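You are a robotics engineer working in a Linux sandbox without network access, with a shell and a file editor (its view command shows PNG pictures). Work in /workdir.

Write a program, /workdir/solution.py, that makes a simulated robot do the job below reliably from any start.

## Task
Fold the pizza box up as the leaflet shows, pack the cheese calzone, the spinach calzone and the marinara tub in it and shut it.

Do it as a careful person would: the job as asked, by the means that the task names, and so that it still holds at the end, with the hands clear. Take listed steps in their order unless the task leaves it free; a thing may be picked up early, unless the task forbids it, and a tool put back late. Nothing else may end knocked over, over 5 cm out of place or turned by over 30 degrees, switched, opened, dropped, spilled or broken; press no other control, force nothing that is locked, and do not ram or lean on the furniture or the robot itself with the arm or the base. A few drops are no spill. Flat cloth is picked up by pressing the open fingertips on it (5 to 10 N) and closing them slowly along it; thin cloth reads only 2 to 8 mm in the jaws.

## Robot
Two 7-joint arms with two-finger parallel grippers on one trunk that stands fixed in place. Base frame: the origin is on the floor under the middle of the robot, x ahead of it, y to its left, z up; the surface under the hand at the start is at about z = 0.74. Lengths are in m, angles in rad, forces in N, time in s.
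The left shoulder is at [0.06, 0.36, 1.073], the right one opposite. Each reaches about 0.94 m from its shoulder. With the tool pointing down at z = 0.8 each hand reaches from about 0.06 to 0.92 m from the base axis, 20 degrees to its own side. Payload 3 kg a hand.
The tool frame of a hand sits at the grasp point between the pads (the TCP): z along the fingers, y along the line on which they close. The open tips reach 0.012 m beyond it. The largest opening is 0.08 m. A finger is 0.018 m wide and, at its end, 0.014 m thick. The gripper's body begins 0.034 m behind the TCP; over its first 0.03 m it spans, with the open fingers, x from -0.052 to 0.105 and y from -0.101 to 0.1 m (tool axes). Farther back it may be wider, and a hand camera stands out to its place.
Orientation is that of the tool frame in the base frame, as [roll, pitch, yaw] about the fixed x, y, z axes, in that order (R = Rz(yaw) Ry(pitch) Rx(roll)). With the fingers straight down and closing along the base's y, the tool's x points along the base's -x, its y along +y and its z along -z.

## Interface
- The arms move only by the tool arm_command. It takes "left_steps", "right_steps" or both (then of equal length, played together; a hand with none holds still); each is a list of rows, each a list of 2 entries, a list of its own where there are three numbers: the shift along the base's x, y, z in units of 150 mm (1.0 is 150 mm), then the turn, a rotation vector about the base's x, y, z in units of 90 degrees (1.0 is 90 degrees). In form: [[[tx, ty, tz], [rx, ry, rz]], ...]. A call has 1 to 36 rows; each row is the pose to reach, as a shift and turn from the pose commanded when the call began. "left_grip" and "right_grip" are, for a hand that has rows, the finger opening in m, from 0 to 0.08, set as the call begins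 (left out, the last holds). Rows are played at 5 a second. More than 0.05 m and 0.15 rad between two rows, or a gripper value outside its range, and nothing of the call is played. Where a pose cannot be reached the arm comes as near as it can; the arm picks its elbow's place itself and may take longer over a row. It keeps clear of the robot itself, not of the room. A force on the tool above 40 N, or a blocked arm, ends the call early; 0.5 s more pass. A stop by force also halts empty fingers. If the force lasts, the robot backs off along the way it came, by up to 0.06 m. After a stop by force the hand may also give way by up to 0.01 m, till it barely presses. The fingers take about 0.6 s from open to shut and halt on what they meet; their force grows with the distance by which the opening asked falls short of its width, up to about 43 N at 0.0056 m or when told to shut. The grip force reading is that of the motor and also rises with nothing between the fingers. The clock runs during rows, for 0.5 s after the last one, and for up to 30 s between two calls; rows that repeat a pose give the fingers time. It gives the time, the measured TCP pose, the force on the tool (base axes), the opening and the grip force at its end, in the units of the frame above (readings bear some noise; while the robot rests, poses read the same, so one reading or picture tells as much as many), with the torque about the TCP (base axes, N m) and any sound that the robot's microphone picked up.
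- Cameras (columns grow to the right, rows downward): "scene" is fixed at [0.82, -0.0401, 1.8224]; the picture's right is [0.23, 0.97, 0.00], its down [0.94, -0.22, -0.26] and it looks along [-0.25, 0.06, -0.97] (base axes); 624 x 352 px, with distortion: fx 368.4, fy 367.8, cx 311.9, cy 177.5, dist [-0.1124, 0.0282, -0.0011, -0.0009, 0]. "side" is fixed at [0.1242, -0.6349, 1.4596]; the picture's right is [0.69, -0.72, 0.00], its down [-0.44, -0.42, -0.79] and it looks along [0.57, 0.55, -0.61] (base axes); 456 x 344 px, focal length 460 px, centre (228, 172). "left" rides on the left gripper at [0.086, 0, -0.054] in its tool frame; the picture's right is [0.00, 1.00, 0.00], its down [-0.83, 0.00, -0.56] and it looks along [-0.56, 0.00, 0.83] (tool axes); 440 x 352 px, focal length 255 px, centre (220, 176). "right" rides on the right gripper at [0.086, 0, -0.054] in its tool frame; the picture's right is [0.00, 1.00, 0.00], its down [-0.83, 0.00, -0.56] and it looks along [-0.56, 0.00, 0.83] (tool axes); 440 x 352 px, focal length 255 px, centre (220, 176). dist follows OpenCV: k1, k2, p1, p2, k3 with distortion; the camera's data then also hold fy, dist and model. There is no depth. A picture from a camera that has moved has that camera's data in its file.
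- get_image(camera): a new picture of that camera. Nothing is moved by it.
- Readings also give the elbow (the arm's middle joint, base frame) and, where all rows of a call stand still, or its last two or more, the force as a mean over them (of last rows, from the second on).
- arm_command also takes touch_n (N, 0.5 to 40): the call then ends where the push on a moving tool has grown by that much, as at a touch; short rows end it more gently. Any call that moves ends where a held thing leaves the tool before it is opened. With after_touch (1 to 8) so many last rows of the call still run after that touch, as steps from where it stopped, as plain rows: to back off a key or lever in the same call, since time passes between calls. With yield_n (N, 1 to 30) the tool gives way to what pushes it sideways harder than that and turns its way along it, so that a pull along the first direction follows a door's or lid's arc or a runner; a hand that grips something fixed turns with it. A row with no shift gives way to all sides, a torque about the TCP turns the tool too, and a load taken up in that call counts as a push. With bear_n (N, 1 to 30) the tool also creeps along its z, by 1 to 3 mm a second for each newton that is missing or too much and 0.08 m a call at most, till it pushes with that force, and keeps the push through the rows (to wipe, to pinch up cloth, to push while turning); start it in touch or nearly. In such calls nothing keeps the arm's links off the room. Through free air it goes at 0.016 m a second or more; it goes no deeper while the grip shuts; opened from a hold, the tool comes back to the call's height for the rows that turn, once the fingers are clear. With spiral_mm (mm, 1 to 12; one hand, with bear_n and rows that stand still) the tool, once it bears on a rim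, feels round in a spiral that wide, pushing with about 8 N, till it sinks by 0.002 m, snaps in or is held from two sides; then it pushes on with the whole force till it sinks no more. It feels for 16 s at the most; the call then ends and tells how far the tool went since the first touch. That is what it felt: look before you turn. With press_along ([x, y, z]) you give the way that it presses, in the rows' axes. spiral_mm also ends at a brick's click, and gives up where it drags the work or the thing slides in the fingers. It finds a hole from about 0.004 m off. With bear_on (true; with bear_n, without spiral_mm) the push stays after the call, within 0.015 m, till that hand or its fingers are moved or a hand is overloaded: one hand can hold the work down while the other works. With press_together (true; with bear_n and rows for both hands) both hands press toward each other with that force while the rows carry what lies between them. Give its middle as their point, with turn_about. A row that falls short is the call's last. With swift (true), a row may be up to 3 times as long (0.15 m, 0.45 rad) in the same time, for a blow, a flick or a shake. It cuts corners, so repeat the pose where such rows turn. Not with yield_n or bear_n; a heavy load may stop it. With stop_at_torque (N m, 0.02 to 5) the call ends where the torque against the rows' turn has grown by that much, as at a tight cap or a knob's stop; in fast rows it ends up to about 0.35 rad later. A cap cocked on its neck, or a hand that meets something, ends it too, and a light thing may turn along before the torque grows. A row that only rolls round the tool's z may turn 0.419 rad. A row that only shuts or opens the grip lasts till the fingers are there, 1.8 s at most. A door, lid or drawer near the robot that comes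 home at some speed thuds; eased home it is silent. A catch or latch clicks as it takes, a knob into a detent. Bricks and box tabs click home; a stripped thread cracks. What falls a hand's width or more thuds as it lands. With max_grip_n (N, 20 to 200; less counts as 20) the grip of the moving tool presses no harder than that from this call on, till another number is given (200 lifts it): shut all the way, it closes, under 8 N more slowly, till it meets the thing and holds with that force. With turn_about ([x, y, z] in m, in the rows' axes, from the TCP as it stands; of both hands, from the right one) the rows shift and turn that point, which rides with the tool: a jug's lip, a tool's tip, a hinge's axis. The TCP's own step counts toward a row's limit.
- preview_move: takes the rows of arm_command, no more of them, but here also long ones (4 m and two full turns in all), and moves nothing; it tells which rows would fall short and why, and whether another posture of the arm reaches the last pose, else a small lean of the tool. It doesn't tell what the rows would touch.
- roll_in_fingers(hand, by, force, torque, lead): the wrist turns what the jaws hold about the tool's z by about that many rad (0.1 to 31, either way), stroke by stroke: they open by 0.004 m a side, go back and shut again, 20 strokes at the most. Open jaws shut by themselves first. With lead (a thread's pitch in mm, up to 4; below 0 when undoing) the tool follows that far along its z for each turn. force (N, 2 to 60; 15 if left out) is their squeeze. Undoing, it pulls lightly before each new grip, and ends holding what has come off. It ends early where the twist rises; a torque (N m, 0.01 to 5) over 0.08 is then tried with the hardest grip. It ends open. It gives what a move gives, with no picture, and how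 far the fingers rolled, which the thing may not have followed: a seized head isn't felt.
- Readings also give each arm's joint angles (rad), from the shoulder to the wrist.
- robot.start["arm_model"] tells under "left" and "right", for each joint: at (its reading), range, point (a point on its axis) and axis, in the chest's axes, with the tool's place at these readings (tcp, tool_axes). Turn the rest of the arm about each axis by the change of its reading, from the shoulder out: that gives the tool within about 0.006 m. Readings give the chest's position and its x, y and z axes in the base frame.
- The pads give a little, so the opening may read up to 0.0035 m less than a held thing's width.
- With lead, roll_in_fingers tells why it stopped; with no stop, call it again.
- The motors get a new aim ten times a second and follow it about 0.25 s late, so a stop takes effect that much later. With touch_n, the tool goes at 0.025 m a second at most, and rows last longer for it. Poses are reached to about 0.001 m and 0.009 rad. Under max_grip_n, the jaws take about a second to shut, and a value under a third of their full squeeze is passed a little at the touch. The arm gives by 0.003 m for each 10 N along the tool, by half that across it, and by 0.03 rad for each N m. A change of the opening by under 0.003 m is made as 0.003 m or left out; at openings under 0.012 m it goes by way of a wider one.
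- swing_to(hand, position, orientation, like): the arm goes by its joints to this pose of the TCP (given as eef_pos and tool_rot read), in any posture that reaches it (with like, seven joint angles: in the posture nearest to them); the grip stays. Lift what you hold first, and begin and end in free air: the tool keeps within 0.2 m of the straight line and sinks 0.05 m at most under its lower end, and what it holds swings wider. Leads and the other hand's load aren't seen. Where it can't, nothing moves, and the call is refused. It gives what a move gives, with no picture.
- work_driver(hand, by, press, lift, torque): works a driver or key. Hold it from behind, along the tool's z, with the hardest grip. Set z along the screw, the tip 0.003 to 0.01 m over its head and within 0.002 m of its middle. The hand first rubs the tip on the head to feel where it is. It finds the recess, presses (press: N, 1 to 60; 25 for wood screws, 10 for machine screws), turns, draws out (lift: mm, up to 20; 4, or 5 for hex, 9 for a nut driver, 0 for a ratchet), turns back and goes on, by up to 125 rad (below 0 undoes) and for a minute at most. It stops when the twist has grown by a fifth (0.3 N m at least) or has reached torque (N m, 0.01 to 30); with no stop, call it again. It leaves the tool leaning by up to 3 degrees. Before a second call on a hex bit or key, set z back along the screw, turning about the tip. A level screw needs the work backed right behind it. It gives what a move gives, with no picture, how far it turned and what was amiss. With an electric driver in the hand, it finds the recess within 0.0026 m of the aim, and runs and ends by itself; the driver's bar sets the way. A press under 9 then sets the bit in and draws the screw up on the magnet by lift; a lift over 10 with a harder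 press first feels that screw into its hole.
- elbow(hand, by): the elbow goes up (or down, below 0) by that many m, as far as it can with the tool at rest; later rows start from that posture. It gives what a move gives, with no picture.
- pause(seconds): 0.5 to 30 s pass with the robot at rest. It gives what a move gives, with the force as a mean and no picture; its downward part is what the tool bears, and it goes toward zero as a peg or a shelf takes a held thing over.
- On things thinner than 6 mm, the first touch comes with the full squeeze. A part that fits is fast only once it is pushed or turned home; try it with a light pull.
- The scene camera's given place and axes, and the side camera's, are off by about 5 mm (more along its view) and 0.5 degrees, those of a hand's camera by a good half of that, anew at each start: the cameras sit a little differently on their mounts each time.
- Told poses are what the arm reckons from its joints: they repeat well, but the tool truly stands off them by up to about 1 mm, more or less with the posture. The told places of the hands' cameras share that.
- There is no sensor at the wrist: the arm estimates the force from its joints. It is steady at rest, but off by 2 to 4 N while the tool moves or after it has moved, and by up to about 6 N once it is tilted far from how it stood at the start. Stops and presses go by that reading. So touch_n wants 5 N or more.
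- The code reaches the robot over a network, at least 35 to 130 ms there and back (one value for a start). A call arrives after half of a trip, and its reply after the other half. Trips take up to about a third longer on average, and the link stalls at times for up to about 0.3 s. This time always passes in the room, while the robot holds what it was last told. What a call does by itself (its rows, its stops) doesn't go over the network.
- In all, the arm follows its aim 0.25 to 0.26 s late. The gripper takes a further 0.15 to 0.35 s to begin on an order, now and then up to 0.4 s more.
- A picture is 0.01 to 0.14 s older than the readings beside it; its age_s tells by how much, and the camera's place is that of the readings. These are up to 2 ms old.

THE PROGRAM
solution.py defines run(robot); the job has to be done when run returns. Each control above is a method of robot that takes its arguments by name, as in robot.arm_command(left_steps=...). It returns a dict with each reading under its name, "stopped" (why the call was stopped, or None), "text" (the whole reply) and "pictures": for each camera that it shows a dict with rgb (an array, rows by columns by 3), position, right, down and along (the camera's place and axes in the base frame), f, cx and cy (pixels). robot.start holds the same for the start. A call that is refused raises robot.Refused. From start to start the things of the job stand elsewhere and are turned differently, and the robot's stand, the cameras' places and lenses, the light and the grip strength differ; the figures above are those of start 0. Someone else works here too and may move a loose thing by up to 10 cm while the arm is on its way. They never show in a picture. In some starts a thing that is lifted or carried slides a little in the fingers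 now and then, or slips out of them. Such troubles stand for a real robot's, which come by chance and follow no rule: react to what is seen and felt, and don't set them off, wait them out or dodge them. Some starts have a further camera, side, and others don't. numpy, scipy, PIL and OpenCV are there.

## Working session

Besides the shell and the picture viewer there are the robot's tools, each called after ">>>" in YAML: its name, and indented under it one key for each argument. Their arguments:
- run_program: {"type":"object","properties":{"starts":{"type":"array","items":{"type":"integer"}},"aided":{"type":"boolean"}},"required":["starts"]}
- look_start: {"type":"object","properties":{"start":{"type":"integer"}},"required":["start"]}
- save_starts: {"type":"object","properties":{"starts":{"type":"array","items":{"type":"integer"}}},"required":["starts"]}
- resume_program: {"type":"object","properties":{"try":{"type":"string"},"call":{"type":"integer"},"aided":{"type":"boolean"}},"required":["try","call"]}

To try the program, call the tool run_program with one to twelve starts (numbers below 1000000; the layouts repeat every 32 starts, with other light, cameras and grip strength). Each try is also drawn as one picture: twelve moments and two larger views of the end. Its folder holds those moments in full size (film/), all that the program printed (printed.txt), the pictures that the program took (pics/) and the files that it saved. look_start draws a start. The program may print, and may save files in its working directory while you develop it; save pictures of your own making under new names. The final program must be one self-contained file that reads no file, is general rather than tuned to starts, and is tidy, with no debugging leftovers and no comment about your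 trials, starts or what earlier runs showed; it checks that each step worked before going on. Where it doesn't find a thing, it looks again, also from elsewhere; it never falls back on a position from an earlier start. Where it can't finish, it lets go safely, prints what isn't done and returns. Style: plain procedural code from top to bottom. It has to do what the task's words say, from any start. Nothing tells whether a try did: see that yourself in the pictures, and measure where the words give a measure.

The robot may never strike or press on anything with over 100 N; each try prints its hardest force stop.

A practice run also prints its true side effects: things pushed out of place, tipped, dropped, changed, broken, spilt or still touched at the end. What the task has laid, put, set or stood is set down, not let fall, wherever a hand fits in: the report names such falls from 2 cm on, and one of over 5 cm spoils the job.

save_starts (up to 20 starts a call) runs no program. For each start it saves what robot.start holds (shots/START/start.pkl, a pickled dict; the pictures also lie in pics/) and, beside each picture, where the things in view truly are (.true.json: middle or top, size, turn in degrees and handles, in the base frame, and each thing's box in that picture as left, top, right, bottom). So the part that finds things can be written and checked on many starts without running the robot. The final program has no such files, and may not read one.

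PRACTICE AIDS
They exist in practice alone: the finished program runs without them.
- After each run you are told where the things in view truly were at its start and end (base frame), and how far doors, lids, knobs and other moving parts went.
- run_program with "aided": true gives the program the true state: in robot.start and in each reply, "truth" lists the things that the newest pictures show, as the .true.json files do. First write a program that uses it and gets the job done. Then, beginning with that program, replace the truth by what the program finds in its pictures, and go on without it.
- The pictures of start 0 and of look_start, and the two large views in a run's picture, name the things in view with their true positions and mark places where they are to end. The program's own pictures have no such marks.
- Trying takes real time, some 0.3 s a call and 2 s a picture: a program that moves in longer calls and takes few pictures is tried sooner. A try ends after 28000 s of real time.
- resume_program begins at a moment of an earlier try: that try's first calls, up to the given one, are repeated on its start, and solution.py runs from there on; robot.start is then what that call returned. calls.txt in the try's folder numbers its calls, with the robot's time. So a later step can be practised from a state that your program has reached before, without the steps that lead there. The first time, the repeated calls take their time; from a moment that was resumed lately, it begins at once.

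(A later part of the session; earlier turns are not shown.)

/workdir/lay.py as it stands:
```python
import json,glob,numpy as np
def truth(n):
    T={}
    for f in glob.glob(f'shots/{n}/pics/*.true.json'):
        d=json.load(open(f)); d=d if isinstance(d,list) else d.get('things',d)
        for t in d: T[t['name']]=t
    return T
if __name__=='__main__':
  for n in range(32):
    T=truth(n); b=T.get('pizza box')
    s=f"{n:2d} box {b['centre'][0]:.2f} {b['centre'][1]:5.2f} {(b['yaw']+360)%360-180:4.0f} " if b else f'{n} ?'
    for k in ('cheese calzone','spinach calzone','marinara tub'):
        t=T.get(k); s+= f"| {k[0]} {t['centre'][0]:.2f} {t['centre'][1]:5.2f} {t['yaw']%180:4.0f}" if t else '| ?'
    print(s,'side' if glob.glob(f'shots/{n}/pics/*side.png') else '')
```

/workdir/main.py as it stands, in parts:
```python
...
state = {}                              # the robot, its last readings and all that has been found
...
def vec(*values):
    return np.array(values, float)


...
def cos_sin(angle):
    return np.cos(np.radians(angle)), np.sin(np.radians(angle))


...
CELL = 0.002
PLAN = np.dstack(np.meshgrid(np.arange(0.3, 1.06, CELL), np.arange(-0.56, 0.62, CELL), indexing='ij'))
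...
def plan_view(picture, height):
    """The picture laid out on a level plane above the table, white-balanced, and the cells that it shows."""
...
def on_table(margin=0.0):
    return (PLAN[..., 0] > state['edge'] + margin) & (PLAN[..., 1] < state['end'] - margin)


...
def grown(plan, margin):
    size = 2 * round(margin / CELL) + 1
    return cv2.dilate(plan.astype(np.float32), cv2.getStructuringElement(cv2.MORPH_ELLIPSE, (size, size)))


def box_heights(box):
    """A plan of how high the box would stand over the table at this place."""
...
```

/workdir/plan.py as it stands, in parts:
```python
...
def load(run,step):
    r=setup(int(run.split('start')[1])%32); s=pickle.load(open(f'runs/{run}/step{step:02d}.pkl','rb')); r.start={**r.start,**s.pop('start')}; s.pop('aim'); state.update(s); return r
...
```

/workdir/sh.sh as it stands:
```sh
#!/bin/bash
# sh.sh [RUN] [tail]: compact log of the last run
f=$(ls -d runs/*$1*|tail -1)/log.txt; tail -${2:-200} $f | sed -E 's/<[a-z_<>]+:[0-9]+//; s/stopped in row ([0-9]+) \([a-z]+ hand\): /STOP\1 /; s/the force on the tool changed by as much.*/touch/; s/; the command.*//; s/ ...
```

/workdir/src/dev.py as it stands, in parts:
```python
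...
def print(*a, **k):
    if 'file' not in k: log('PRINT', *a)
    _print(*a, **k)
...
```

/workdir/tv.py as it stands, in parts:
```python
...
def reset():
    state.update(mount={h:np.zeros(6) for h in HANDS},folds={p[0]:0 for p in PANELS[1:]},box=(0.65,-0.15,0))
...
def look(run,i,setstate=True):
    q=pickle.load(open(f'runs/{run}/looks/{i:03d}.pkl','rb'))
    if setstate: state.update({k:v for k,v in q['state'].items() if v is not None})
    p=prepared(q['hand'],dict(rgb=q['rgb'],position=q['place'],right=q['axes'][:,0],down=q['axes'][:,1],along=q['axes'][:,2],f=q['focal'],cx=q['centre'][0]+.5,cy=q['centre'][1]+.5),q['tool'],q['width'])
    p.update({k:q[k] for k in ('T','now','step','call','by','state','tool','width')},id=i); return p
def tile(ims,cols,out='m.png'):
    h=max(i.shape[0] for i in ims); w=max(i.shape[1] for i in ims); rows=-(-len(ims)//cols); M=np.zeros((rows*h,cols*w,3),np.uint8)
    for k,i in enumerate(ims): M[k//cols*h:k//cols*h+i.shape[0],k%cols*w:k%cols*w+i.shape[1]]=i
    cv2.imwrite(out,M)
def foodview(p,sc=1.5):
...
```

View /workdir/m.png

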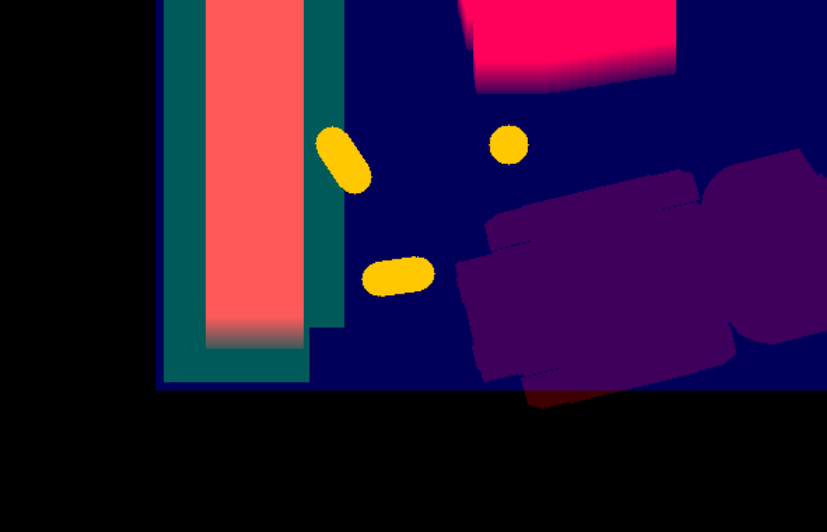

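```bash
cd /workdir && ./sh.sh 059_start15 400 | head -40; cat > t6.py <<'E'
exec(open('tv.py').read())
run=sys.argv[1]; ids=[int(a) for a in sys.argv[2:]]
reset(); state['edge']=0.5; state['end']=0.45
ims=[]
for i in ids:
    p=look(run,i); state.setdefault('edge',0.5)
    ims.append(foodview(p,1.2))
tile(ims,3)
E
python3 t6.py 059_start15 1 2 3 10 11 12
```

```text
==== STEP 0 call 1 t=1.1 cpu=0: find the blank and the food 
[2] travel:269 SW R(420 -599.8 309.8) F(0.4 1.4 1.1) op80.2/0.1
[3] travel:269 SW L(640.1 220.2 395) F(-1.5 1.8 -1.2) op80.2/0.1
[6] travel:269 SW L(698.6 140.3 362.4) F(-2.5 1.3 -2.8) op80.2/0.1
[9] travel:269 SW L(419.8 500.2 309.7) F(-2.3 2.8 0.4) op80.2/0.1
[10] travel:269 SW R(676.9 -149.4 394.4) F(-0.4 -0.4 0.7) op80.2/0.1
FIT [1, 2, 3] share 0.60 at (649.1 -251.8 13.5) err (2.7 1 0.5) {} TRUE {}
[13] travel:269 SW R(-304.1 -285.4 309.8) F(-0.2 -0.1 1.1) op80.2/0
[14] travel:269 SW L(-41.2 93.7 333.6) F(-0.5 2.5 -1.7) op80.2/0.1
[17] travel:269 SW L(6.8 113.1 211.9) F(-1.1 1.7 0.5) op80.2/0.1
[20] travel:269 SW L(28.2 135.2 220.4) F(-2.3 3.3 -2.2) op80.2/0
FIT [4, 5, 6] share 0.43 at (650.3 -247.2 14.1) err (3.9 5.5 1.1) {} TRUE {}
[23] travel:269 SW L(-43.3 781.4 310.1) F(-0.5 2.7 -0.3) op80.2/0
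[24] travel:269 SW R(4.7 18.8 337.8) F(0.6 -1.7 1.6) op80.2/0.1
[27] travel:269 SW R(-3.9 29 219.4) F(0.6 -1.8 2.1) op80.2/0.1
[30] travel:269 SW R(-9.6 -35.1 220.2) F(-0.2 0 0.4) op80.2/0
FIT [7, 8, 9] share 0.48 at (648.9 -245.7 13.5) err (2.5 7 0.5) {} TRUE {}
FOOD [1, 2, 3] True c(664.6 52.3)98e(0.6 2.3) c(830.2 130)35e(-1.8 1) t(851.7 -106.2)0e(-1.3 0.8)
==== STEP 1 call 33 t=65.3 cpu=16: move the food out of the way edge 0.5010 end 0.399 mount {l: array([-0.3, -1.7, 6.1, 0.2, 0.1, 0. ]), r: array([-0.8, -2.1, 8.5, -0.1, 0. , -0.1])}
PRINT Setback: no way was found to move the calzone
[34] withdraw:1504 L(-42.5 782.9 309.9) F(-2.6 3.3 -0.3) op80.2/0.1
[35] withdraw:1504 R(-9 -33.7 220.2) F(0 0.2 0.5) op80.2/0
[36] travel:269 SW R(-302.9 -285.7 310.4) F(0.5 0.1 0) op80.2/0.1
[37] travel:269 SW L(-87.1 21.2 263) F(-0.2 1.1 0) op80.2/0
[40] travel:269 SW L(-7.8 71.2 269.1) F(-1.5 1.6 -0.8) op80.2/0
FIT [10, 11] share 0.97 at (646.3 -250.3 13.7) err (-0.1 2.5 0.7) {} TRUE {}
FOOD [10, 11] False t(760 -334)0e(-93 -227)
[43] travel:269 SW L(104.9 458.9 395.2) F(-0.3 0.9 -1.1) op80.2/0
FOOD [10, 11, 12] True c(663.7 53.3)98e(-0.3 3.3) c(829.7 131.7)35e(-2.3 2.7) t(760 -334)0e(-93 -227)
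PRINT Setback: no way was found to move the calzone
[46] withdraw:1504 L(105 458.6 395.2) F(-0.4 1.1 -0.8) op80.2/0.1
[47] withdraw:1504 R(-302.5 -286.4 310) F(-0.7 0.4 -0.3) op80.2/0.1
[48] travel:269 SW L(-42 782.6 309.7) F(-0.5 1.6 0) op80.2/0.1
[49] REFUSED swing_to [travel:269, view:337] it found no way there; nothing moved
PRINT Setback: it found no way there; nothing moved
[50] withdraw:1504 L(-41.8 782.6 309.7) F(-0.4 1.5 -0.1) op80.2/0.1
[51] withdraw:1504 R(-302.3 -286.2 310) F(-0.1 0.4 0.3) op80.2/0.1
[52] travel:269 SW L(-87.3 20.7 263.6) F(-1.6 2.1 0.7) op80.2/0.1
[55] travel:269 SW L(-7.4 70.9 269.5) F(-1.1 1.6 -0.8) op80.2/0
FIT [13, 14] share 0.97 at (646.4 -250.2 13.7) err (-0 2.6 0.7) {} TRUE {}
```

View /workdir/m.png

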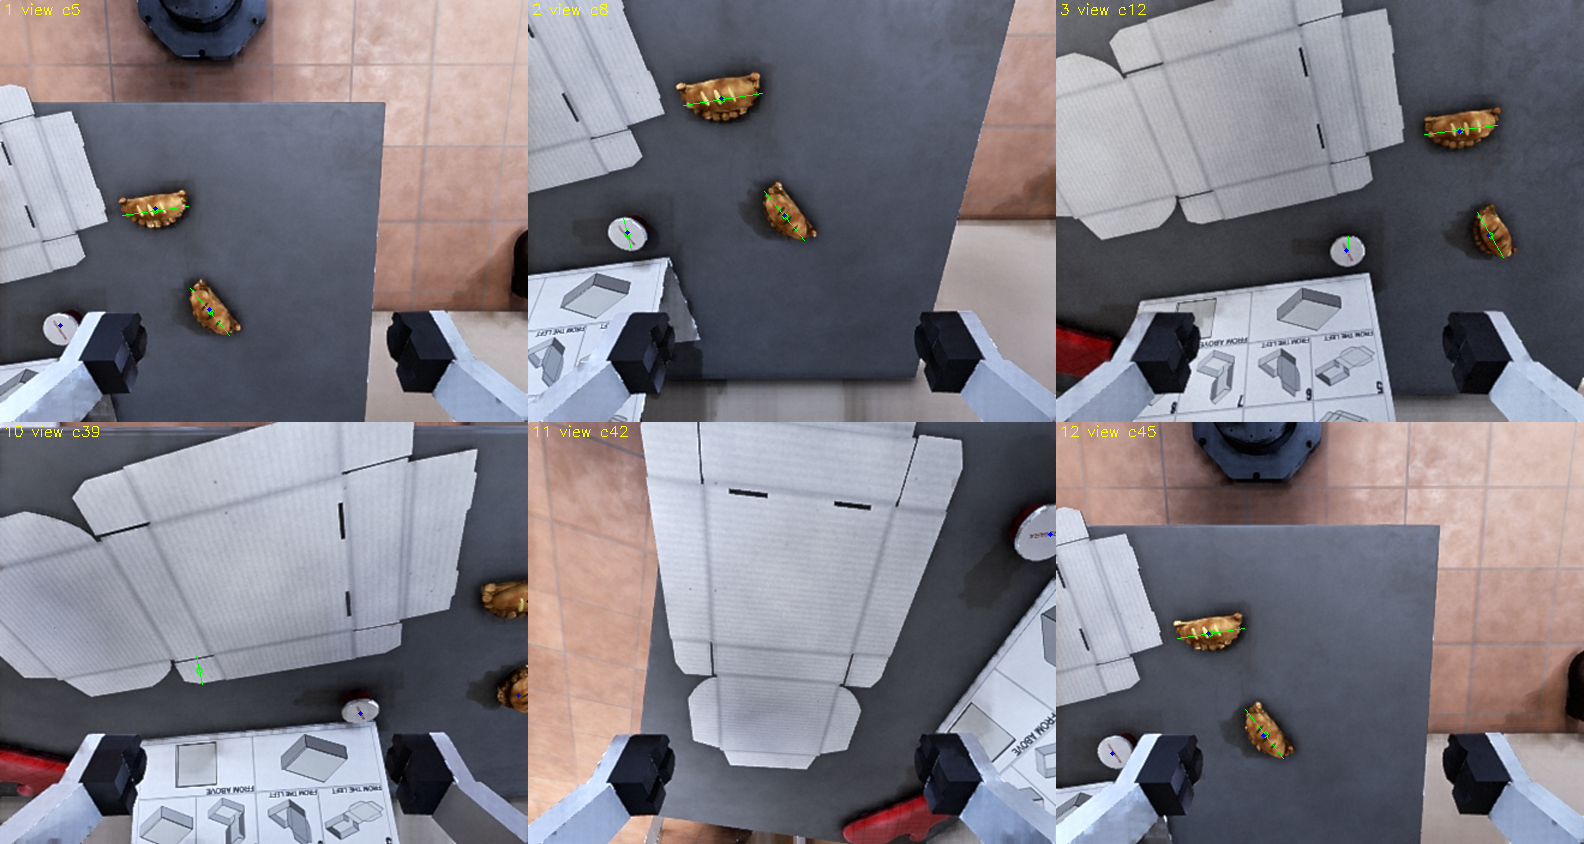

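```bash
cd /workdir && cat > t7.py <<'E'
exec(open('tv.py').read())
import os
runs=[r for r in sorted(os.listdir('runs')) if r[:3] in ('057','059','038','036','045') and os.path.exists(f'runs/{r}/step01.pkl') and os.path.exists(f'runs/{r}/looks/003.pkl')]
ims=[]
for run in runs:
    reset(); s=pickle.load(open(f'runs/{run}/step01.pkl','rb'))
    state.update({k:s[k] for k in ('box','edge','end','mount','folds') if k in s})
    blank=box_heights(state['box'])>0
    for i in (2,3):
        p=look(run,i,False)
        colour,seen=plan_view(p,0); pale=colour.min(axis=2); ground=seen&on_table(0.01)&~(grown(blank,0.008)>0)
        far=ground&(PLAN[...,0]>state['edge']+0.35)&(PLAN[...,1]<0)
        near=ground&(PLAN[...,0]<state['edge']+0.33)
        print(run,i,'t35 %.0f'%np.percentile(pale[ground],35),'near95 %.0f'%np.percentile(pale[near],95),'blank',(blank&seen).sum(),'%.0f'%(np.median(pale[blank&seen]) if (blank&seen).any() else 0),'far',far.sum(),np.percentile(pale[far],(50,75,90)) if far.any() else '', 'all98 %.0f'%np.percentile(pale[seen&on_table(0.01)],98))
E
python3 t7.py
```

```text
036_start21 2 t35 105 near95 148 blank 5992 207 far 12720 [ 99.5 186.9 229. ] all98 236
036_start21 3 t35 103 near95 141 blank 30441 230 far 20214 [104.5 230.1 249.8] all98 250
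036_start27 2 t35 97 near95 119 blank 7773 199 far 15124 [105.1 226.3 235.8] all98 236
036_start27 3 t35 65 near95 103 blank 26824 170 far 30038 [110.3 212.3 223. ] all98 225
038_start1 2 t35 96 near95 131 blank 10307 197 far 14136 [161.7 214.3 232.5] all98 235
038_start1 3 t35 99 near95 124 blank 26274 206 far 28419 [102.9 243.  250.8] all98 251
038_start21 2 t35 105 near95 148 blank 5953 208 far 12666 [ 99.6 189.8 228.8] all98 235
038_start21 3 t35 103 near95 141 blank 30387 230 far 20198 [104.5 229.8 249.8] all98 250
038_start27 2 t35 97 near95 120 blank 7727 199 far 15075 [117.4 227.7 236.2] all98 236
038_start27 3 t35 65 near95 103 blank 26353 170 far 29860 [115.8 211.3 223.1] all98 225
057_start0 2 t35 85 near95 112 blank 21298 192 far 16011 [225.3 230.4 233.8] all98 234
057_start0 3 t35 75 near95 100 blank 36803 165 far 29028 [169.4 201.1 205.5] all98 208
057_start1 2 t35 96 near95 131 blank 10329 197 far 14228 [161.4 214.3 232.4] all98 234
057_start1 3 t35 99 near95 124 blank 26238 206 far 28392 [102.6 242.4 250.4] all98 251
057_start21 2 t35 105 near95 148 blank 5979 208 far 12527 [ 99.4 182.6 228.2] all98 235
057_start21 3 t35 103 near95 141 blank 30396 230 far 20464 [104.6 229.8 249.8] all98 250
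057_start4 2 t35 116 near95 152 blank 8471 227 far 15570 [135.1 249.1 249.9] all98 250
057_start4 3 t35 83 near95 102 blank 31471 188 far 28692 [213.1 237.9 240.6] all98 242
059_start10 2 t35 111 near95 156 blank 10355 199 far 11700 [100.9 215.1 228.8] all98 228
059_start10 3 t35 101 near95 140 blank 34621 229 far 23382 [108.2 243.7 245.9] all98 246
059_start15 2 t35 73 near95 109 blank 7471 188 far 11466 [ 71.3 197.4 225.1] all98 224
059_start15 3 t35 64 near95 97 blank 32392 174 far 22781 [ 71.9 184.8 201.8] all98 203
059_start19 2 t35 106 near95 143 blank 26297 230 far 11686 [100.8 214.4 231.3] all98 248
059_start19 3 t35 101 near95 124 blank 36832 212 far 21971 [100.1 209.6 230.4] all98 234
059_start31 2 t35 107 near95 139 blank 10401 200 far 15605 [172.1 228.2 231.3] all98 231
059_start31 3 t35 92 near95 107 blank 27605 199 far 29971 [200.6 233.5 238.1] all98 240
059_start32 2 t35 70 near95 92 blank 19843 145 far 14471 [203.8 208.9 211.1] all98 213
059_start32 3 t35 83 near95 100 blank 36870 168 far 29013 [196.7 224.9 228.9] all98 231
059_start33 2 t35 94 near95 130 blank 10663 216 far 14596 [155.  232.8 250.5] all98 250
059_start33 3 t35 73 near95 106 blank 26628 189 far 28942 [ 84.3 204.5 217.9] all98 224
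```

```bash
cd /workdir && cat src/b_vision.py
```

```text
# ---------------------------------------------------------------- pictures

def snap(hand):
    """A picture from a hand's camera, with a mask of the pixels that the fingers leave free."""
    wait(0.5)
    return prepared(hand, state['robot'].get_image(camera=hand)['pictures'][hand], measured(hand), opening(hand))


def prepared(hand, shot, tool, width):
    picture = dict(hand=hand, rgb=shot['rgb'].astype(np.float32), place=np.array(shot['position']),
                   axes=np.column_stack([shot['right'], shot['down'], shot['along']]),
                   focal=shot['f'], centre=vec(shot['cx'], shot['cy']) - 0.5)
    pale = picture['rgb'].min(axis=2) - 0.6 * np.ptp(picture['rgb'], axis=2)
    picture['pale'] = cv2.GaussianBlur(pale.clip(0), (0, 0), 0.6)
    free = np.zeros(picture['pale'].shape, np.uint8)
    free[3:-3, 3:-3] = 1
    for side in (-1, 1):
        finger = [(x, side * (width / 2 + y), z) for x in (-12, 12)
                  for y, z in ((-4, 14), (18, 14), (-4, -34), (32, -34))]
        pixels = project(picture, tool[0] + np.array(finger) / 1000 @ tool[1].T, np.zeros(6))
        cv2.fillConvexPoly(free, cv2.convexHull(pixels.astype(np.int32)), 0)
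    picture['free'] = free.astype(np.float32)
    return picture


def project(picture, points, mount=None):
    """Pixels of points; mount is the camera's offset from its told place (mm, then degrees)."""
    mount = state['mount'][picture['hand']] if mount is None else mount
    seen = (points - picture['place']) @ picture['axes'] - mount[:3] / 1000
    seen = seen @ Rotation.from_rotvec(np.radians(mount[3:])).as_matrix()
    return picture['centre'] + picture['focal'] * seen[..., :2] / np.maximum(seen[..., 2:], 0.02)


def sample(image, pixels):
    """The image's values at pixels given as rows by columns by 2; zero outside it."""
    return cv2.remap(image, pixels.astype(np.float32), None, cv2.INTER_LINEAR)


def view_pose(target, distance, heading, slant):
    """Hand pose whose camera sees the target clear of the fingers, looking toward heading at a slant from above."""
    c, s = cos_sin(slant)
    axes = yawed(heading) @ turn((0, 1, 0), CAMERA_TILT - slant - 8) @ DOWN
    return target - distance * yawed(heading) @ vec(s, 0, -c) - axes @ CAMERA_AT, axes


def view(hand, target, distance, heading, slant):
    """A picture of the target from the wanted direction, or from the nearest one that the arm can reach."""
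    poses = (view_pose(target, distance, heading + swerve, slant + steeper)
             for swerve in (0, 20, -20, 40, -40, 70, -70) for steeper in (0, -10, 10))
    pose = next((pose for pose in poses if can_follow(hand, [pose])), None)
    if pose is None:
        raise Setback('there is no place to look from')
    park(OTHER[hand])
    travel(hand, pose)
    if opening(hand) < 75:
        grip(hand, 80)
    return snap(hand)


# ---------------------------------------------------------------- seeing the box

def blank_panels():
    """The panels of the flat blank: name, parent, a point of the hinge, the way away from it, convex outlines."""
    def band(half, y0, y1):
        return [(-half, y0), (half, y0), (half, y1), (-half, y1)]

    tabs = [[(s * 33, 207), (s * 67, 207), (s * 67, 210), (s * 33, 210)] for s in (-1, 1)]
    panels = [('floor', None, (0, 0), (0, 1), [band(91.5, -96.6, 96.6)]),
              ('front wall', 'floor', (0, 96.6), (0, 1), [band(91.5, 96.6, 149.6)]),
              ('wall top', 'front wall', (0, 149.6), (0, 1), [band(88, 149.6, 156.4)]),
              ('inner wall', 'wall top', (0, 156.4), (0, 1), [band(86.3, 156.4, 207)] + tabs),
              ('back wall', 'floor', (0, -96.6), (0, -1), [band(91.5, -96.6, -149.5)]),
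              ('lid', 'back wall', (0, -149.5), (0, -1), [band(87, -149.5, -332.6)]),
              ('lid flap', 'lid', (0, -332.6), (0, -1), [[(-81, -332.6), (81, -332.6), (70, -377.3), (-70, -377.3)]])]
    wing = [(87, -156.5), (104, -163.5), (116, -176), (125, -191), (131, -208), (131, -308), (87, -325)]
    ear = [(94, 93.2), (142, 93.2), (142, 134), (132, 153), (94, 153)]
    for s, name in NAME_OF.items():
        wall = [(s * x, y) for x, y in ((91.5, -93.2), (143.5, -93.2), (143.5, 93.2), (91.5, 93.2))]
        panels.append((name + ' side', 'floor', (s * 91.5, 0), (s, 0), [wall]))
        panels.append((name + ' lid wing', 'lid', (s * 87, 0), (s, 0), [[(s * x, y) for x, y in wing]]))
        for end in (-1, 1):
            panels.append((ear_name(s, end), name + ' side', (0, end * 93.2), (0, end),
                           [[(s * x, end * y) for x, y in ear]]))
    return panels


def both(part, angle):
    return {f'{name} {part}': angle for name in NAME_OF.values()}


def ear_name(side, end):
    return NAME_OF[side] + (' front ear' if end > 0 else ' back ear')


PANELS = blank_panels()


def box_slabs(guess):
    """The corners (base frame) of every piece of card; guess gives x, y (mm), yaw and the folds' angles."""
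    frames = {None: (vec(guess['x'], guess['y'], TABLE_Z * 1000 + 1.5), yawed(guess['yaw']))}
    slabs = []
    for name, parent, hinge, (dx, dy), outlines in PANELS:
        place, axes = frames[parent]
        pivot, folded = vec(*hinge, 0), axes @ turn((dy, -dx, 0), guess.get(name, 0))
        frames[name] = place + (axes - folded) @ pivot, folded
        for outline in outlines:
            corners = np.array([(x, y, z) for z in (-1.5, 1.5) for x, y in outline])
            slabs.append((frames[name][0] + corners @ folded.T) / 1000)
    return slabs


def silhouette(picture, slabs, spacing=0.005):
    """Points on the outline of the box's white faces, as weights of the slabs' corners, and the outward directions."""
    corners = np.vstack(slabs)
    pixels = project(picture, corners)
    weights, normals, hulls, first = [], [], [], 0
    for slab in slabs:
        half = len(slab) // 2
        face = first + np.arange(half) + half * (np.dot(slab[half] - slab[0], picture['place'] - slab[0]) > 0)
        ring = face[cv2.convexHull(pixels[face].astype(np.float32), returnPoints=False)[:, 0]]
        along = pixels[np.roll(ring, -1)] - pixels[ring]
        outward = np.column_stack([along[:, 1], -along[:, 0]]) / (np.linalg.norm(along, axis=1)[:, None] + 1e-9)
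        hulls.append((outward, np.sum(outward * pixels[ring], axis=1)))
        for a, b, normal in zip(ring, np.roll(ring, -1), outward):
            count = int(np.linalg.norm(corners[a] - corners[b]) / spacing)
            for part in (np.arange(count) + 0.5) / max(count, 1):
                weights.append(np.zeros(len(corners)))
                weights[-1][[a, b]] = 1 - part, part
                normals.append(normal)
        first += len(slab)
    weights, normals = np.array(weights), np.array(normals)
    points = project(picture, weights @ corners)
    open_air = np.ones(len(points), bool)
    for (outward, offsets), reach in itertools.product(hulls, (1, 4)):
        open_air &= ((points + reach * normals) @ outward.T - offsets).max(axis=1) > 0
    return weights[open_air], normals[open_air]


def outline_score(picture, guess, shifts, reach):
    """For each shift (m) of the guessed box: how well its outline parts pale card from a darker ground."""
    slabs = box_slabs(guess)
    weights, normals = silhouette(picture, slabs, 0.005 if len(shifts) == 1 else 0.012)
    pixels = project(picture, weights @ np.vstack(slabs) + shifts[:, None])
    pale = cv2.GaussianBlur(picture['pale'], (0, 0), reach / 2.5)
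    inside, outside = sample(pale, pixels - reach * normals), sample(pale, pixels + reach * normals)
    seen = sample(picture['free'], pixels - reach * normals) * sample(picture['free'], pixels + reach * normals)
    return np.sum(seen * (np.clip((inside - outside) / (0.3 * inside + 1), 0, 1) - 0.35), axis=1)


def edge_offsets(picture, pixels, normals, reach):
    """How far outward of each pixel the card's edge lies, whether there is one, and whether the pixel is in view."""
    offsets = np.arange(-reach - 1, reach + 1.25, 0.25)
    lines = pixels[:, None] + offsets[:, None] * normals[:, None]
    profile = sample(picture['pale'], lines)
    drop = profile[:, :-8] - profile[:, 8:]
    offsets, rows = offsets[4:-4], np.arange(len(pixels))
    peak = np.argmax(drop * (1 - 0.4 * np.abs(offsets) / reach), axis=1)
    near = np.clip(drop - 0.6 * drop[rows, peak][:, None], 0, None) * (np.abs(offsets - offsets[peak][:, None]) < 1.6)
    seen = sample(picture['free'], lines).min(axis=1) > 0.99
    return near @ offsets / (near.sum(axis=1) + 1e-9), seen & (drop[rows, peak] > 6 + 0.08 * profile[rows, peak]), seen


def fit_outline(pictures, guess, spreads, reaches=(8, 5, 3, 2, 2)):
    """Adjust the values named in spreads, each about that uncertain, till the outline lies on the card's edges.

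    Returns the new guess and the share of the visible outline that fits. Values named (hand, 0..5) are the
    offsets of that hand's camera."""
    names, spread = list(spreads), np.array(list(spreads.values()))
    prior = np.array([guess[name] for name in names], float)
    values = prior.copy()

    def pixels_for(values, outlines):
        trial = {**guess, **dict(zip(names, values))}
        corners = np.vstack(box_slabs(trial))
        mounts = {hand: vec(*[trial.get((hand, k), state['mount'][hand][k]) for k in range(6)]) for hand in HANDS}
        return [project(picture, weights @ corners, mounts[picture['hand']])
                for picture, (weights, _) in zip(pictures, outlines)]

    for reach in reaches:
        slabs = box_slabs({**guess, **dict(zip(names, values))})
        outlines = [silhouette(picture, slabs) for picture in pictures]
        pixels, normals = pixels_for(values, outlines), [outward for _, outward in outlines]
        edges = [edge_offsets(*each, reach) for each in zip(pictures, pixels, normals)]
        miss, found, seen = (np.concatenate(part) for part in zip(*edges))
        slopes = np.column_stack([
            np.sum((np.vstack(pixels_for(values + nudge, outlines)) - np.vstack(pixels)) * np.vstack(normals), axis=1)
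            for nudge in 0.1 * np.eye(len(names))]) / 0.1
        change = np.zeros(len(names))
        for _ in range(5):
            trust = found / (1 + ((miss - slopes @ change) / (0.25 * reach)) ** 2) ** 2
            change = np.linalg.solve(slopes.T * trust @ slopes + np.diag(spread ** -2.0),
                                     slopes.T * trust @ miss + (prior - values) / spread ** 2)
        values = values + change
    fitting = found & (np.abs(miss - slopes @ change) < 1.2)
    return {**guess, **dict(zip(names, values))}, fitting.sum() / max(seen.sum(), 100)


def likely_places(pictures, guess, span, spin):
    """The best few guesses for the box within span (mm) and spin (degrees) of this one."""
    steps = np.linspace(-span, span, 2 * int(np.ceil(span / 10)) + 1)
    shifts = np.array([(x, y, 0) for x in steps for y in steps])
    found = []
    for yaw in guess['yaw'] + np.arange(-spin, spin + 1, 3):
        score = sum(outline_score(picture, {**guess, 'yaw': yaw}, shifts / 1000, 6) for picture in pictures)
        x, y, _ = shifts[np.argmax(score)]
        found.append((score.max(), {**guess, 'x': guess['x'] + x, 'y': guess['y'] + y, 'yaw': wrap(yaw)}))
    return [place for _, place in sorted(found, key=lambda each: -each[0])[:1 if span < 50 else 4]]


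def likely_folds(pictures, guess, wanted):
    """The guess with the wanted folds at the angles that suit the pictures best, from flat to fully made."""
    for name, most in wanted.items():
        trials = [guess] + [{**guess, name: angle} for angle in range(0, min(most + 8, 92), 3)]
        scores = [sum(outline_score(picture, trial, np.zeros((1, 3)), 2)[0] for picture in pictures) for trial in trials]
        scores[0] += 6
        guess = trials[np.argmax(scores)]
    return guess


def fit_box(pictures, measure, span, spin, shape=None):
    """The box's place and folds that suit the pictures best, and the share of its outline that fits.

    The search begins from the known folds, but for those that shape gives."""
    x, y, yaw = state['box']
    folds = {**state['folds'], **(shape or {})}
    guess = {'x': x * 1000, 'y': y * 1000, 'yaw': yaw, **folds}
    spreads = {'x': 20, 'y': 20, 'yaw': 5, **{name: 2 for name, angle in folds.items() if angle}}
    fits = [fit_outline(pictures, place, spreads) for place in likely_places(pictures, guess, span, spin)]
    guess, share = max(fits, key=lambda fit: fit[1])
    if not measure:
        return guess, share
    guess = likely_folds(pictures, {**guess, **folds}, measure)
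    return fit_outline(pictures, guess, {**spreads, **dict.fromkeys(measure, 6)}, (4, 3, 2, 2))
```

```bash
cd /workdir && cat > t8.py <<'E'
exec(open('tv.py').read())
import os
from multiprocessing import Pool
def feats(picture,height=0.029):
    colour, seen = plan_view(picture, height)
    pale = cv2.GaussianBlur(colour.min(axis=2), (0, 0), 0.7)
    red = (colour[..., 0] > 1.5 * colour[..., 1:].max(axis=2)) & (colour[..., 1] < 1.35 * colour[..., 2])
    def ring(image, radius):
        shifts = [np.round(vec(*cos_sin(angle)) * radius / CELL).astype(int) for angle in range(0, 360, 15)]
        return np.array([np.roll(image, shift, axis=(0, 1)) for shift in shifts])
    inside, outside = ring(pale, 0.0235), ring(pale, 0.0305)
    s1 = np.clip((inside - outside) / (0.4 * inside), 0, 1).mean(axis=0)
    s2 = ring(red & seen, 0.0305).mean(axis=0)
    ok = ring(seen, 0.0305).all(axis=0) & on_table(0.01) & (inside.min(axis=0) > 0.7 * inside.max(axis=0))
    score=(s1+np.minimum(s2,0.3))*ok
    out=[]
    for k in range(2):
        best = np.unravel_index(np.argmax(score), score.shape)
        d=np.linalg.norm(PLAN - PLAN[best], axis=2)
        c=d<0.018
        rr=(colour[...,0]-colour[...,1:].mean(axis=2))/colour.mean(axis=2)
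        out.append(dict(at=PLAN[best],score=score[best],s1=s1[best],s2=s2[best],label=np.percentile(rr[c],97),dark=np.percentile(pale[c],3)/np.median(inside[:,best[0],best[1]]),fill=np.percentile(pale[d<0.023],25)/np.median(inside[:,best[0],best[1]]),white=np.median(inside[:,best[0],best[1]])/np.percentile(pale[seen],98)))
        score=score*(d>0.03)
    return out
def one(a):
    run,i=a
    reset(); s=pickle.load(open(f'runs/{run}/step01.pkl','rb'))
    state.update({k:s[k] for k in ('box','edge','end','mount','folds') if k in s})
    p=look(run,i)
    if not p['by'][1] in ('table_view','hover_over','locate_box','<listcomp>','survey') and p['by'][0]!='hover_over': return []
    t=[t for k,t in p['T'].items() if 'tub' in k]
    if not t: return []
    r=[]
    for f in feats(p):
        if f['score']>0.4: f.update(run=run,id=i,step=p['step'],err=np.linalg.norm(f['at']-t[0]['centre'][:2]),by=p['by'][:3]); r.append(f)
    return r
runs=[r for r in sorted(os.listdir('runs')) if r[:3]>='057' and os.path.exists(f'runs/{r}/step01.pkl') and os.path.exists(f'runs/{r}/looks/003.pkl')]
jobs=[(r,int(f[:3])) for r in runs for f in sorted(os.listdir(f'runs/{r}/looks')) if f.endswith('pkl')]
print(len(jobs))
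with Pool(os.cpu_count()) as P: R=sum(P.map(one,jobs),[])
pickle.dump(R,open('/tmp/tubf.pkl','wb'))
E
nproc; time python3 t8.py; python3 - <<'E'
import pickle,numpy as np
R=pickle.load(open('/tmp/tubf.pkl','rb'))
T=[r for r in R if r['err']<0.012]; F=[r for r in R if r['err']>=0.012]
np.set_printoptions(precision=2,suppress=True,linewidth=200)
for k in ('score','s1','s2','label','dark','fill','white'):
    print(k,'T',np.percentile([r[k] for r in T],(0,2,5,10,50,90,100)),'F',np.percentile([r[k] for r in F],(0,10,50,90,95,98,100)))
print(len(T),len(F))
for r in sorted(F,key=lambda r:-r['score'])[:16]: print(r['run'],r['id'],r['step'],r['at'],*[f"{k}={r[k]:.2f}" for k in ('score','s1','s2','label','dark','fill','white','err')])
print()
for r in sorted(T,key=lambda r:r['score'])[:10]: print(r['run'],r['id'],r['step'],r['at'],*[f"{k}={r[k]:.2f}" for k in ('score','s1','s2','label','dark','fill','white')])
E
```

```text
2
517
score T [0.91 0.96 0.98 1.   1.   1.17 1.25] F [0.4  0.42 0.48 0.56 0.58 0.6  0.64]
s1 T [0.87 0.92 0.94 0.96 1.   1.   1.  ] F [0.26 0.42 0.48 0.56 0.58 0.6  0.64]
s2 T [0.   0.   0.   0.   0.   0.17 0.25] F [0.   0.   0.   0.   0.   0.12 1.  ]
label T [0.02 0.03 0.04 0.06 0.09 0.15 0.29] F [-0.08 -0.02  0.01  0.04  0.07  0.1   1.32]
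dark T [0.73 0.75 0.76 0.77 0.85 0.9  0.93] F [0.4  0.9  0.98 1.   1.01 1.03 1.09]
fill T [0.96 0.96 0.97 0.97 0.99 1.   1.02] F [0.78 0.98 1.   1.02 1.03 1.05 1.09]
white T [0.84 0.86 0.87 0.91 1.   1.14 1.22] F [0.18 0.74 0.87 0.99 1.   1.03 1.08]
124 640
059_start32 20 3 [ 0.61 -0.28] score=0.64 s1=0.64 s2=0.00 label=-0.00 dark=0.98 fill=1.00 white=1.00 err=0.58
059_start32 23 4 [ 0.59 -0.03] score=0.62 s1=0.62 s2=0.00 label=-0.03 dark=1.01 fill=1.03 white=0.74 err=0.34
057_start0 20 3 [ 0.61 -0.27] score=0.61 s1=0.61 s2=0.00 label=-0.04 dark=0.99 fill=1.00 white=0.98 err=0.58
057_start21 63 15 [0.65 0.01] score=0.61 s1=0.36 s2=0.25 label=0.01 dark=0.68 fill=0.98 white=0.94 err=0.02
059_start32 20 3 [ 0.61 -0.02] score=0.61 s1=0.61 s2=0.00 label=-0.02 dark=0.99 fill=1.00 white=0.99 err=0.33
057_start21 62 15 [ 0.57 -0.03] score=0.61 s1=0.40 s2=0.21 label=0.01 dark=0.68 fill=0.88 white=0.94 err=0.09
059_start33 47 12 [ 0.53 -0.  ] score=0.61 s1=0.61 s2=0.00 label=0.06 dark=1.01 fill=1.04 white=0.73 err=0.34
059_start19 22 3 [ 0.66 -0.28] score=0.61 s1=0.61 s2=0.00 label=-0.08 dark=1.00 fill=1.00 white=1.00 err=0.54
057_start21 63 15 [ 0.57 -0.04] score=0.61 s1=0.40 s2=0.21 label=0.00 dark=0.64 fill=0.88 white=0.93 err=0.10
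059_start10 24 3 [ 0.66 -0.27] score=0.61 s1=0.61 s2=0.00 label=0.01 dark=1.00 fill=1.00 white=0.99 err=0.56
059_start15 10 1 [ 0.76 -0.33] score=0.61 s1=0.61 s2=0.00 label=0.01 dark=1.02 fill=1.03 white=0.75 err=0.25
057_start21 28 3 [ 0.66 -0.02] score=0.60 s1=0.60 s2=0.00 label=-0.04 dark=0.98 fill=1.00 white=0.97 err=0.22
057_start4 29 3 [ 0.61 -0.03] score=0.60 s1=0.60 s2=0.00 label=-0.05 dark=0.97 fill=0.99 white=0.95 err=0.35
059_start15 29 1 [ 0.76 -0.33] score=0.60 s1=0.60 s2=0.00 label=0.01 dark=1.00 fill=1.03 white=0.76 err=0.25
057_start4 29 3 [ 0.61 -0.28] score=0.60 s1=0.60 s2=0.00 label=-0.02 dark=0.99 fill=1.00 white=1.00 err=0.58
059_start33 21 3 [ 0.61 -0.02] score=0.60 s1=0.60 s2=0.00 label=-0.03 dark=0.99 fill=1.00 white=1.01 err=0.28

059_start19 52 13 [0.65 0.  ] score=0.91 s1=0.87 s2=0.04 label=0.04 dark=0.91 fill=1.00 white=1.05
059_start10 55 13 [ 0.65 -0.  ] score=0.92 s1=0.87 s2=0.04 label=0.10 dark=0.90 fill=0.99 white=0.99
059_start10 54 13 [0.65 0.  ] score=0.95 s1=0.95 s2=0.00 label=0.10 dark=0.90 fill=0.98 white=1.07
059_start33 53 13 [0.65 0.  ] score=0.96 s1=0.96 s2=0.00 label=0.11 dark=0.85 fill=0.99 white=0.96
059_start33 54 13 [ 0.65 -0.  ] score=0.96 s1=0.96 s2=0.00 label=0.10 dark=0.84 fill=0.96 white=1.00
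059_start31 18 2 [0.8  0.16] score=0.98 s1=0.98 s2=0.00 label=0.07 dark=0.83 fill=0.98 white=1.01
057_start4 57 13 [ 0.65 -0.  ] score=0.98 s1=0.98 s2=0.00 label=0.07 dark=0.87 fill=0.98 white=0.97
059_start31 20 2 [0.79 0.16] score=0.98 s1=0.98 s2=0.00 label=0.07 dark=0.84 fill=0.98 white=1.00
059_start19 51 13 [0.65 0.  ] score=0.99 s1=0.99 s2=0.00 label=0.04 dark=0.87 fill=0.98 white=1.08
059_start31 59 13 [0.65 0.  ] score=1.00 s1=1.00 s2=0.00 label=0.09 dark=0.87 fill=0.98 white=0.95
real	0m27.976s
user	0m51.498s
sys	0m3.383s
```

```bash
cd /workdir && grep -h REFUSED runs/0[3-9]*/log.txt | cut -c1-200 | sort | uniq -c | sort -rn | head; grep -B3 -A3 REFUSED runs/059_start15/log.txt | cut -c1-160 | head -40; grep -n "^ *49\b\|^ *52\b\|^ *37\b" runs/059_start15/calls.txt | cut -c1-300
```

```text
      1 [777] REFUSED swing_to ['travel:258', 'tuck_flap:1442'] it found no way there; nothing moved
      1 [764] REFUSED swing_to ['travel:258', 'tuck_flap:1442'] it found no way there; nothing moved
      1 [751] REFUSED swing_to ['travel:258', 'tuck_flap:1442'] it found no way there; nothing moved
      1 [724] REFUSED swing_to ['travel:258', '<module>:15'] it found no way there; nothing moved
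      1 [49] REFUSED swing_to ['travel:269', 'view:337'] it found no way there; nothing moved
      1 [281] REFUSED swing_to ['travel:258', 'fold_ear:1183'] it found no way there; nothing moved
      1 [264] REFUSED swing_to ['travel:258', 'fold_ear:1183'] it found no way there; nothing moved
      1 [261] REFUSED swing_to ['travel:258', 'fold_ear:1183'] it found no way there; nothing moved
      1 [246] REFUSED swing_to ['travel:258', 'fold_ear:1183'] it found no way there; nothing moved
      1 [244] REFUSED swing_to ['travel:258', 'fold_ear:1183'] it found no way there; nothing moved
[46] withdraw:1504<attempt:1525  L(105.0 458.6 395.2) F(-0.4 1.1 -0.8) op80.2/0.1
[47] withdraw:1504<attempt:1525  R(-302.5 -286.4 310.0) F(-0.7 0.4 -0.3) op80.2/0.1
[48] travel:269<park:281 SW L(-42.0 782.6 309.7) F(-0.5 1.6 0.0) op80.2/0.1
[49] REFUSED swing_to ['travel:269', 'view:337'] it found no way there; nothing moved
PRINT Setback: it found no way there; nothing moved
[50] withdraw:1504<attempt:1525  L(-41.8 782.6 309.7) F(-0.4 1.5 -0.1) op80.2/0.1
[51] withdraw:1504<attempt:1525  R(-302.3 -286.2 310.0) F(-0.1 0.4 0.3) op80.2/0.1
37:37 76.7 s swing_to
49:49 94.4 s arm_command
52:52 100.4 s pause
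```

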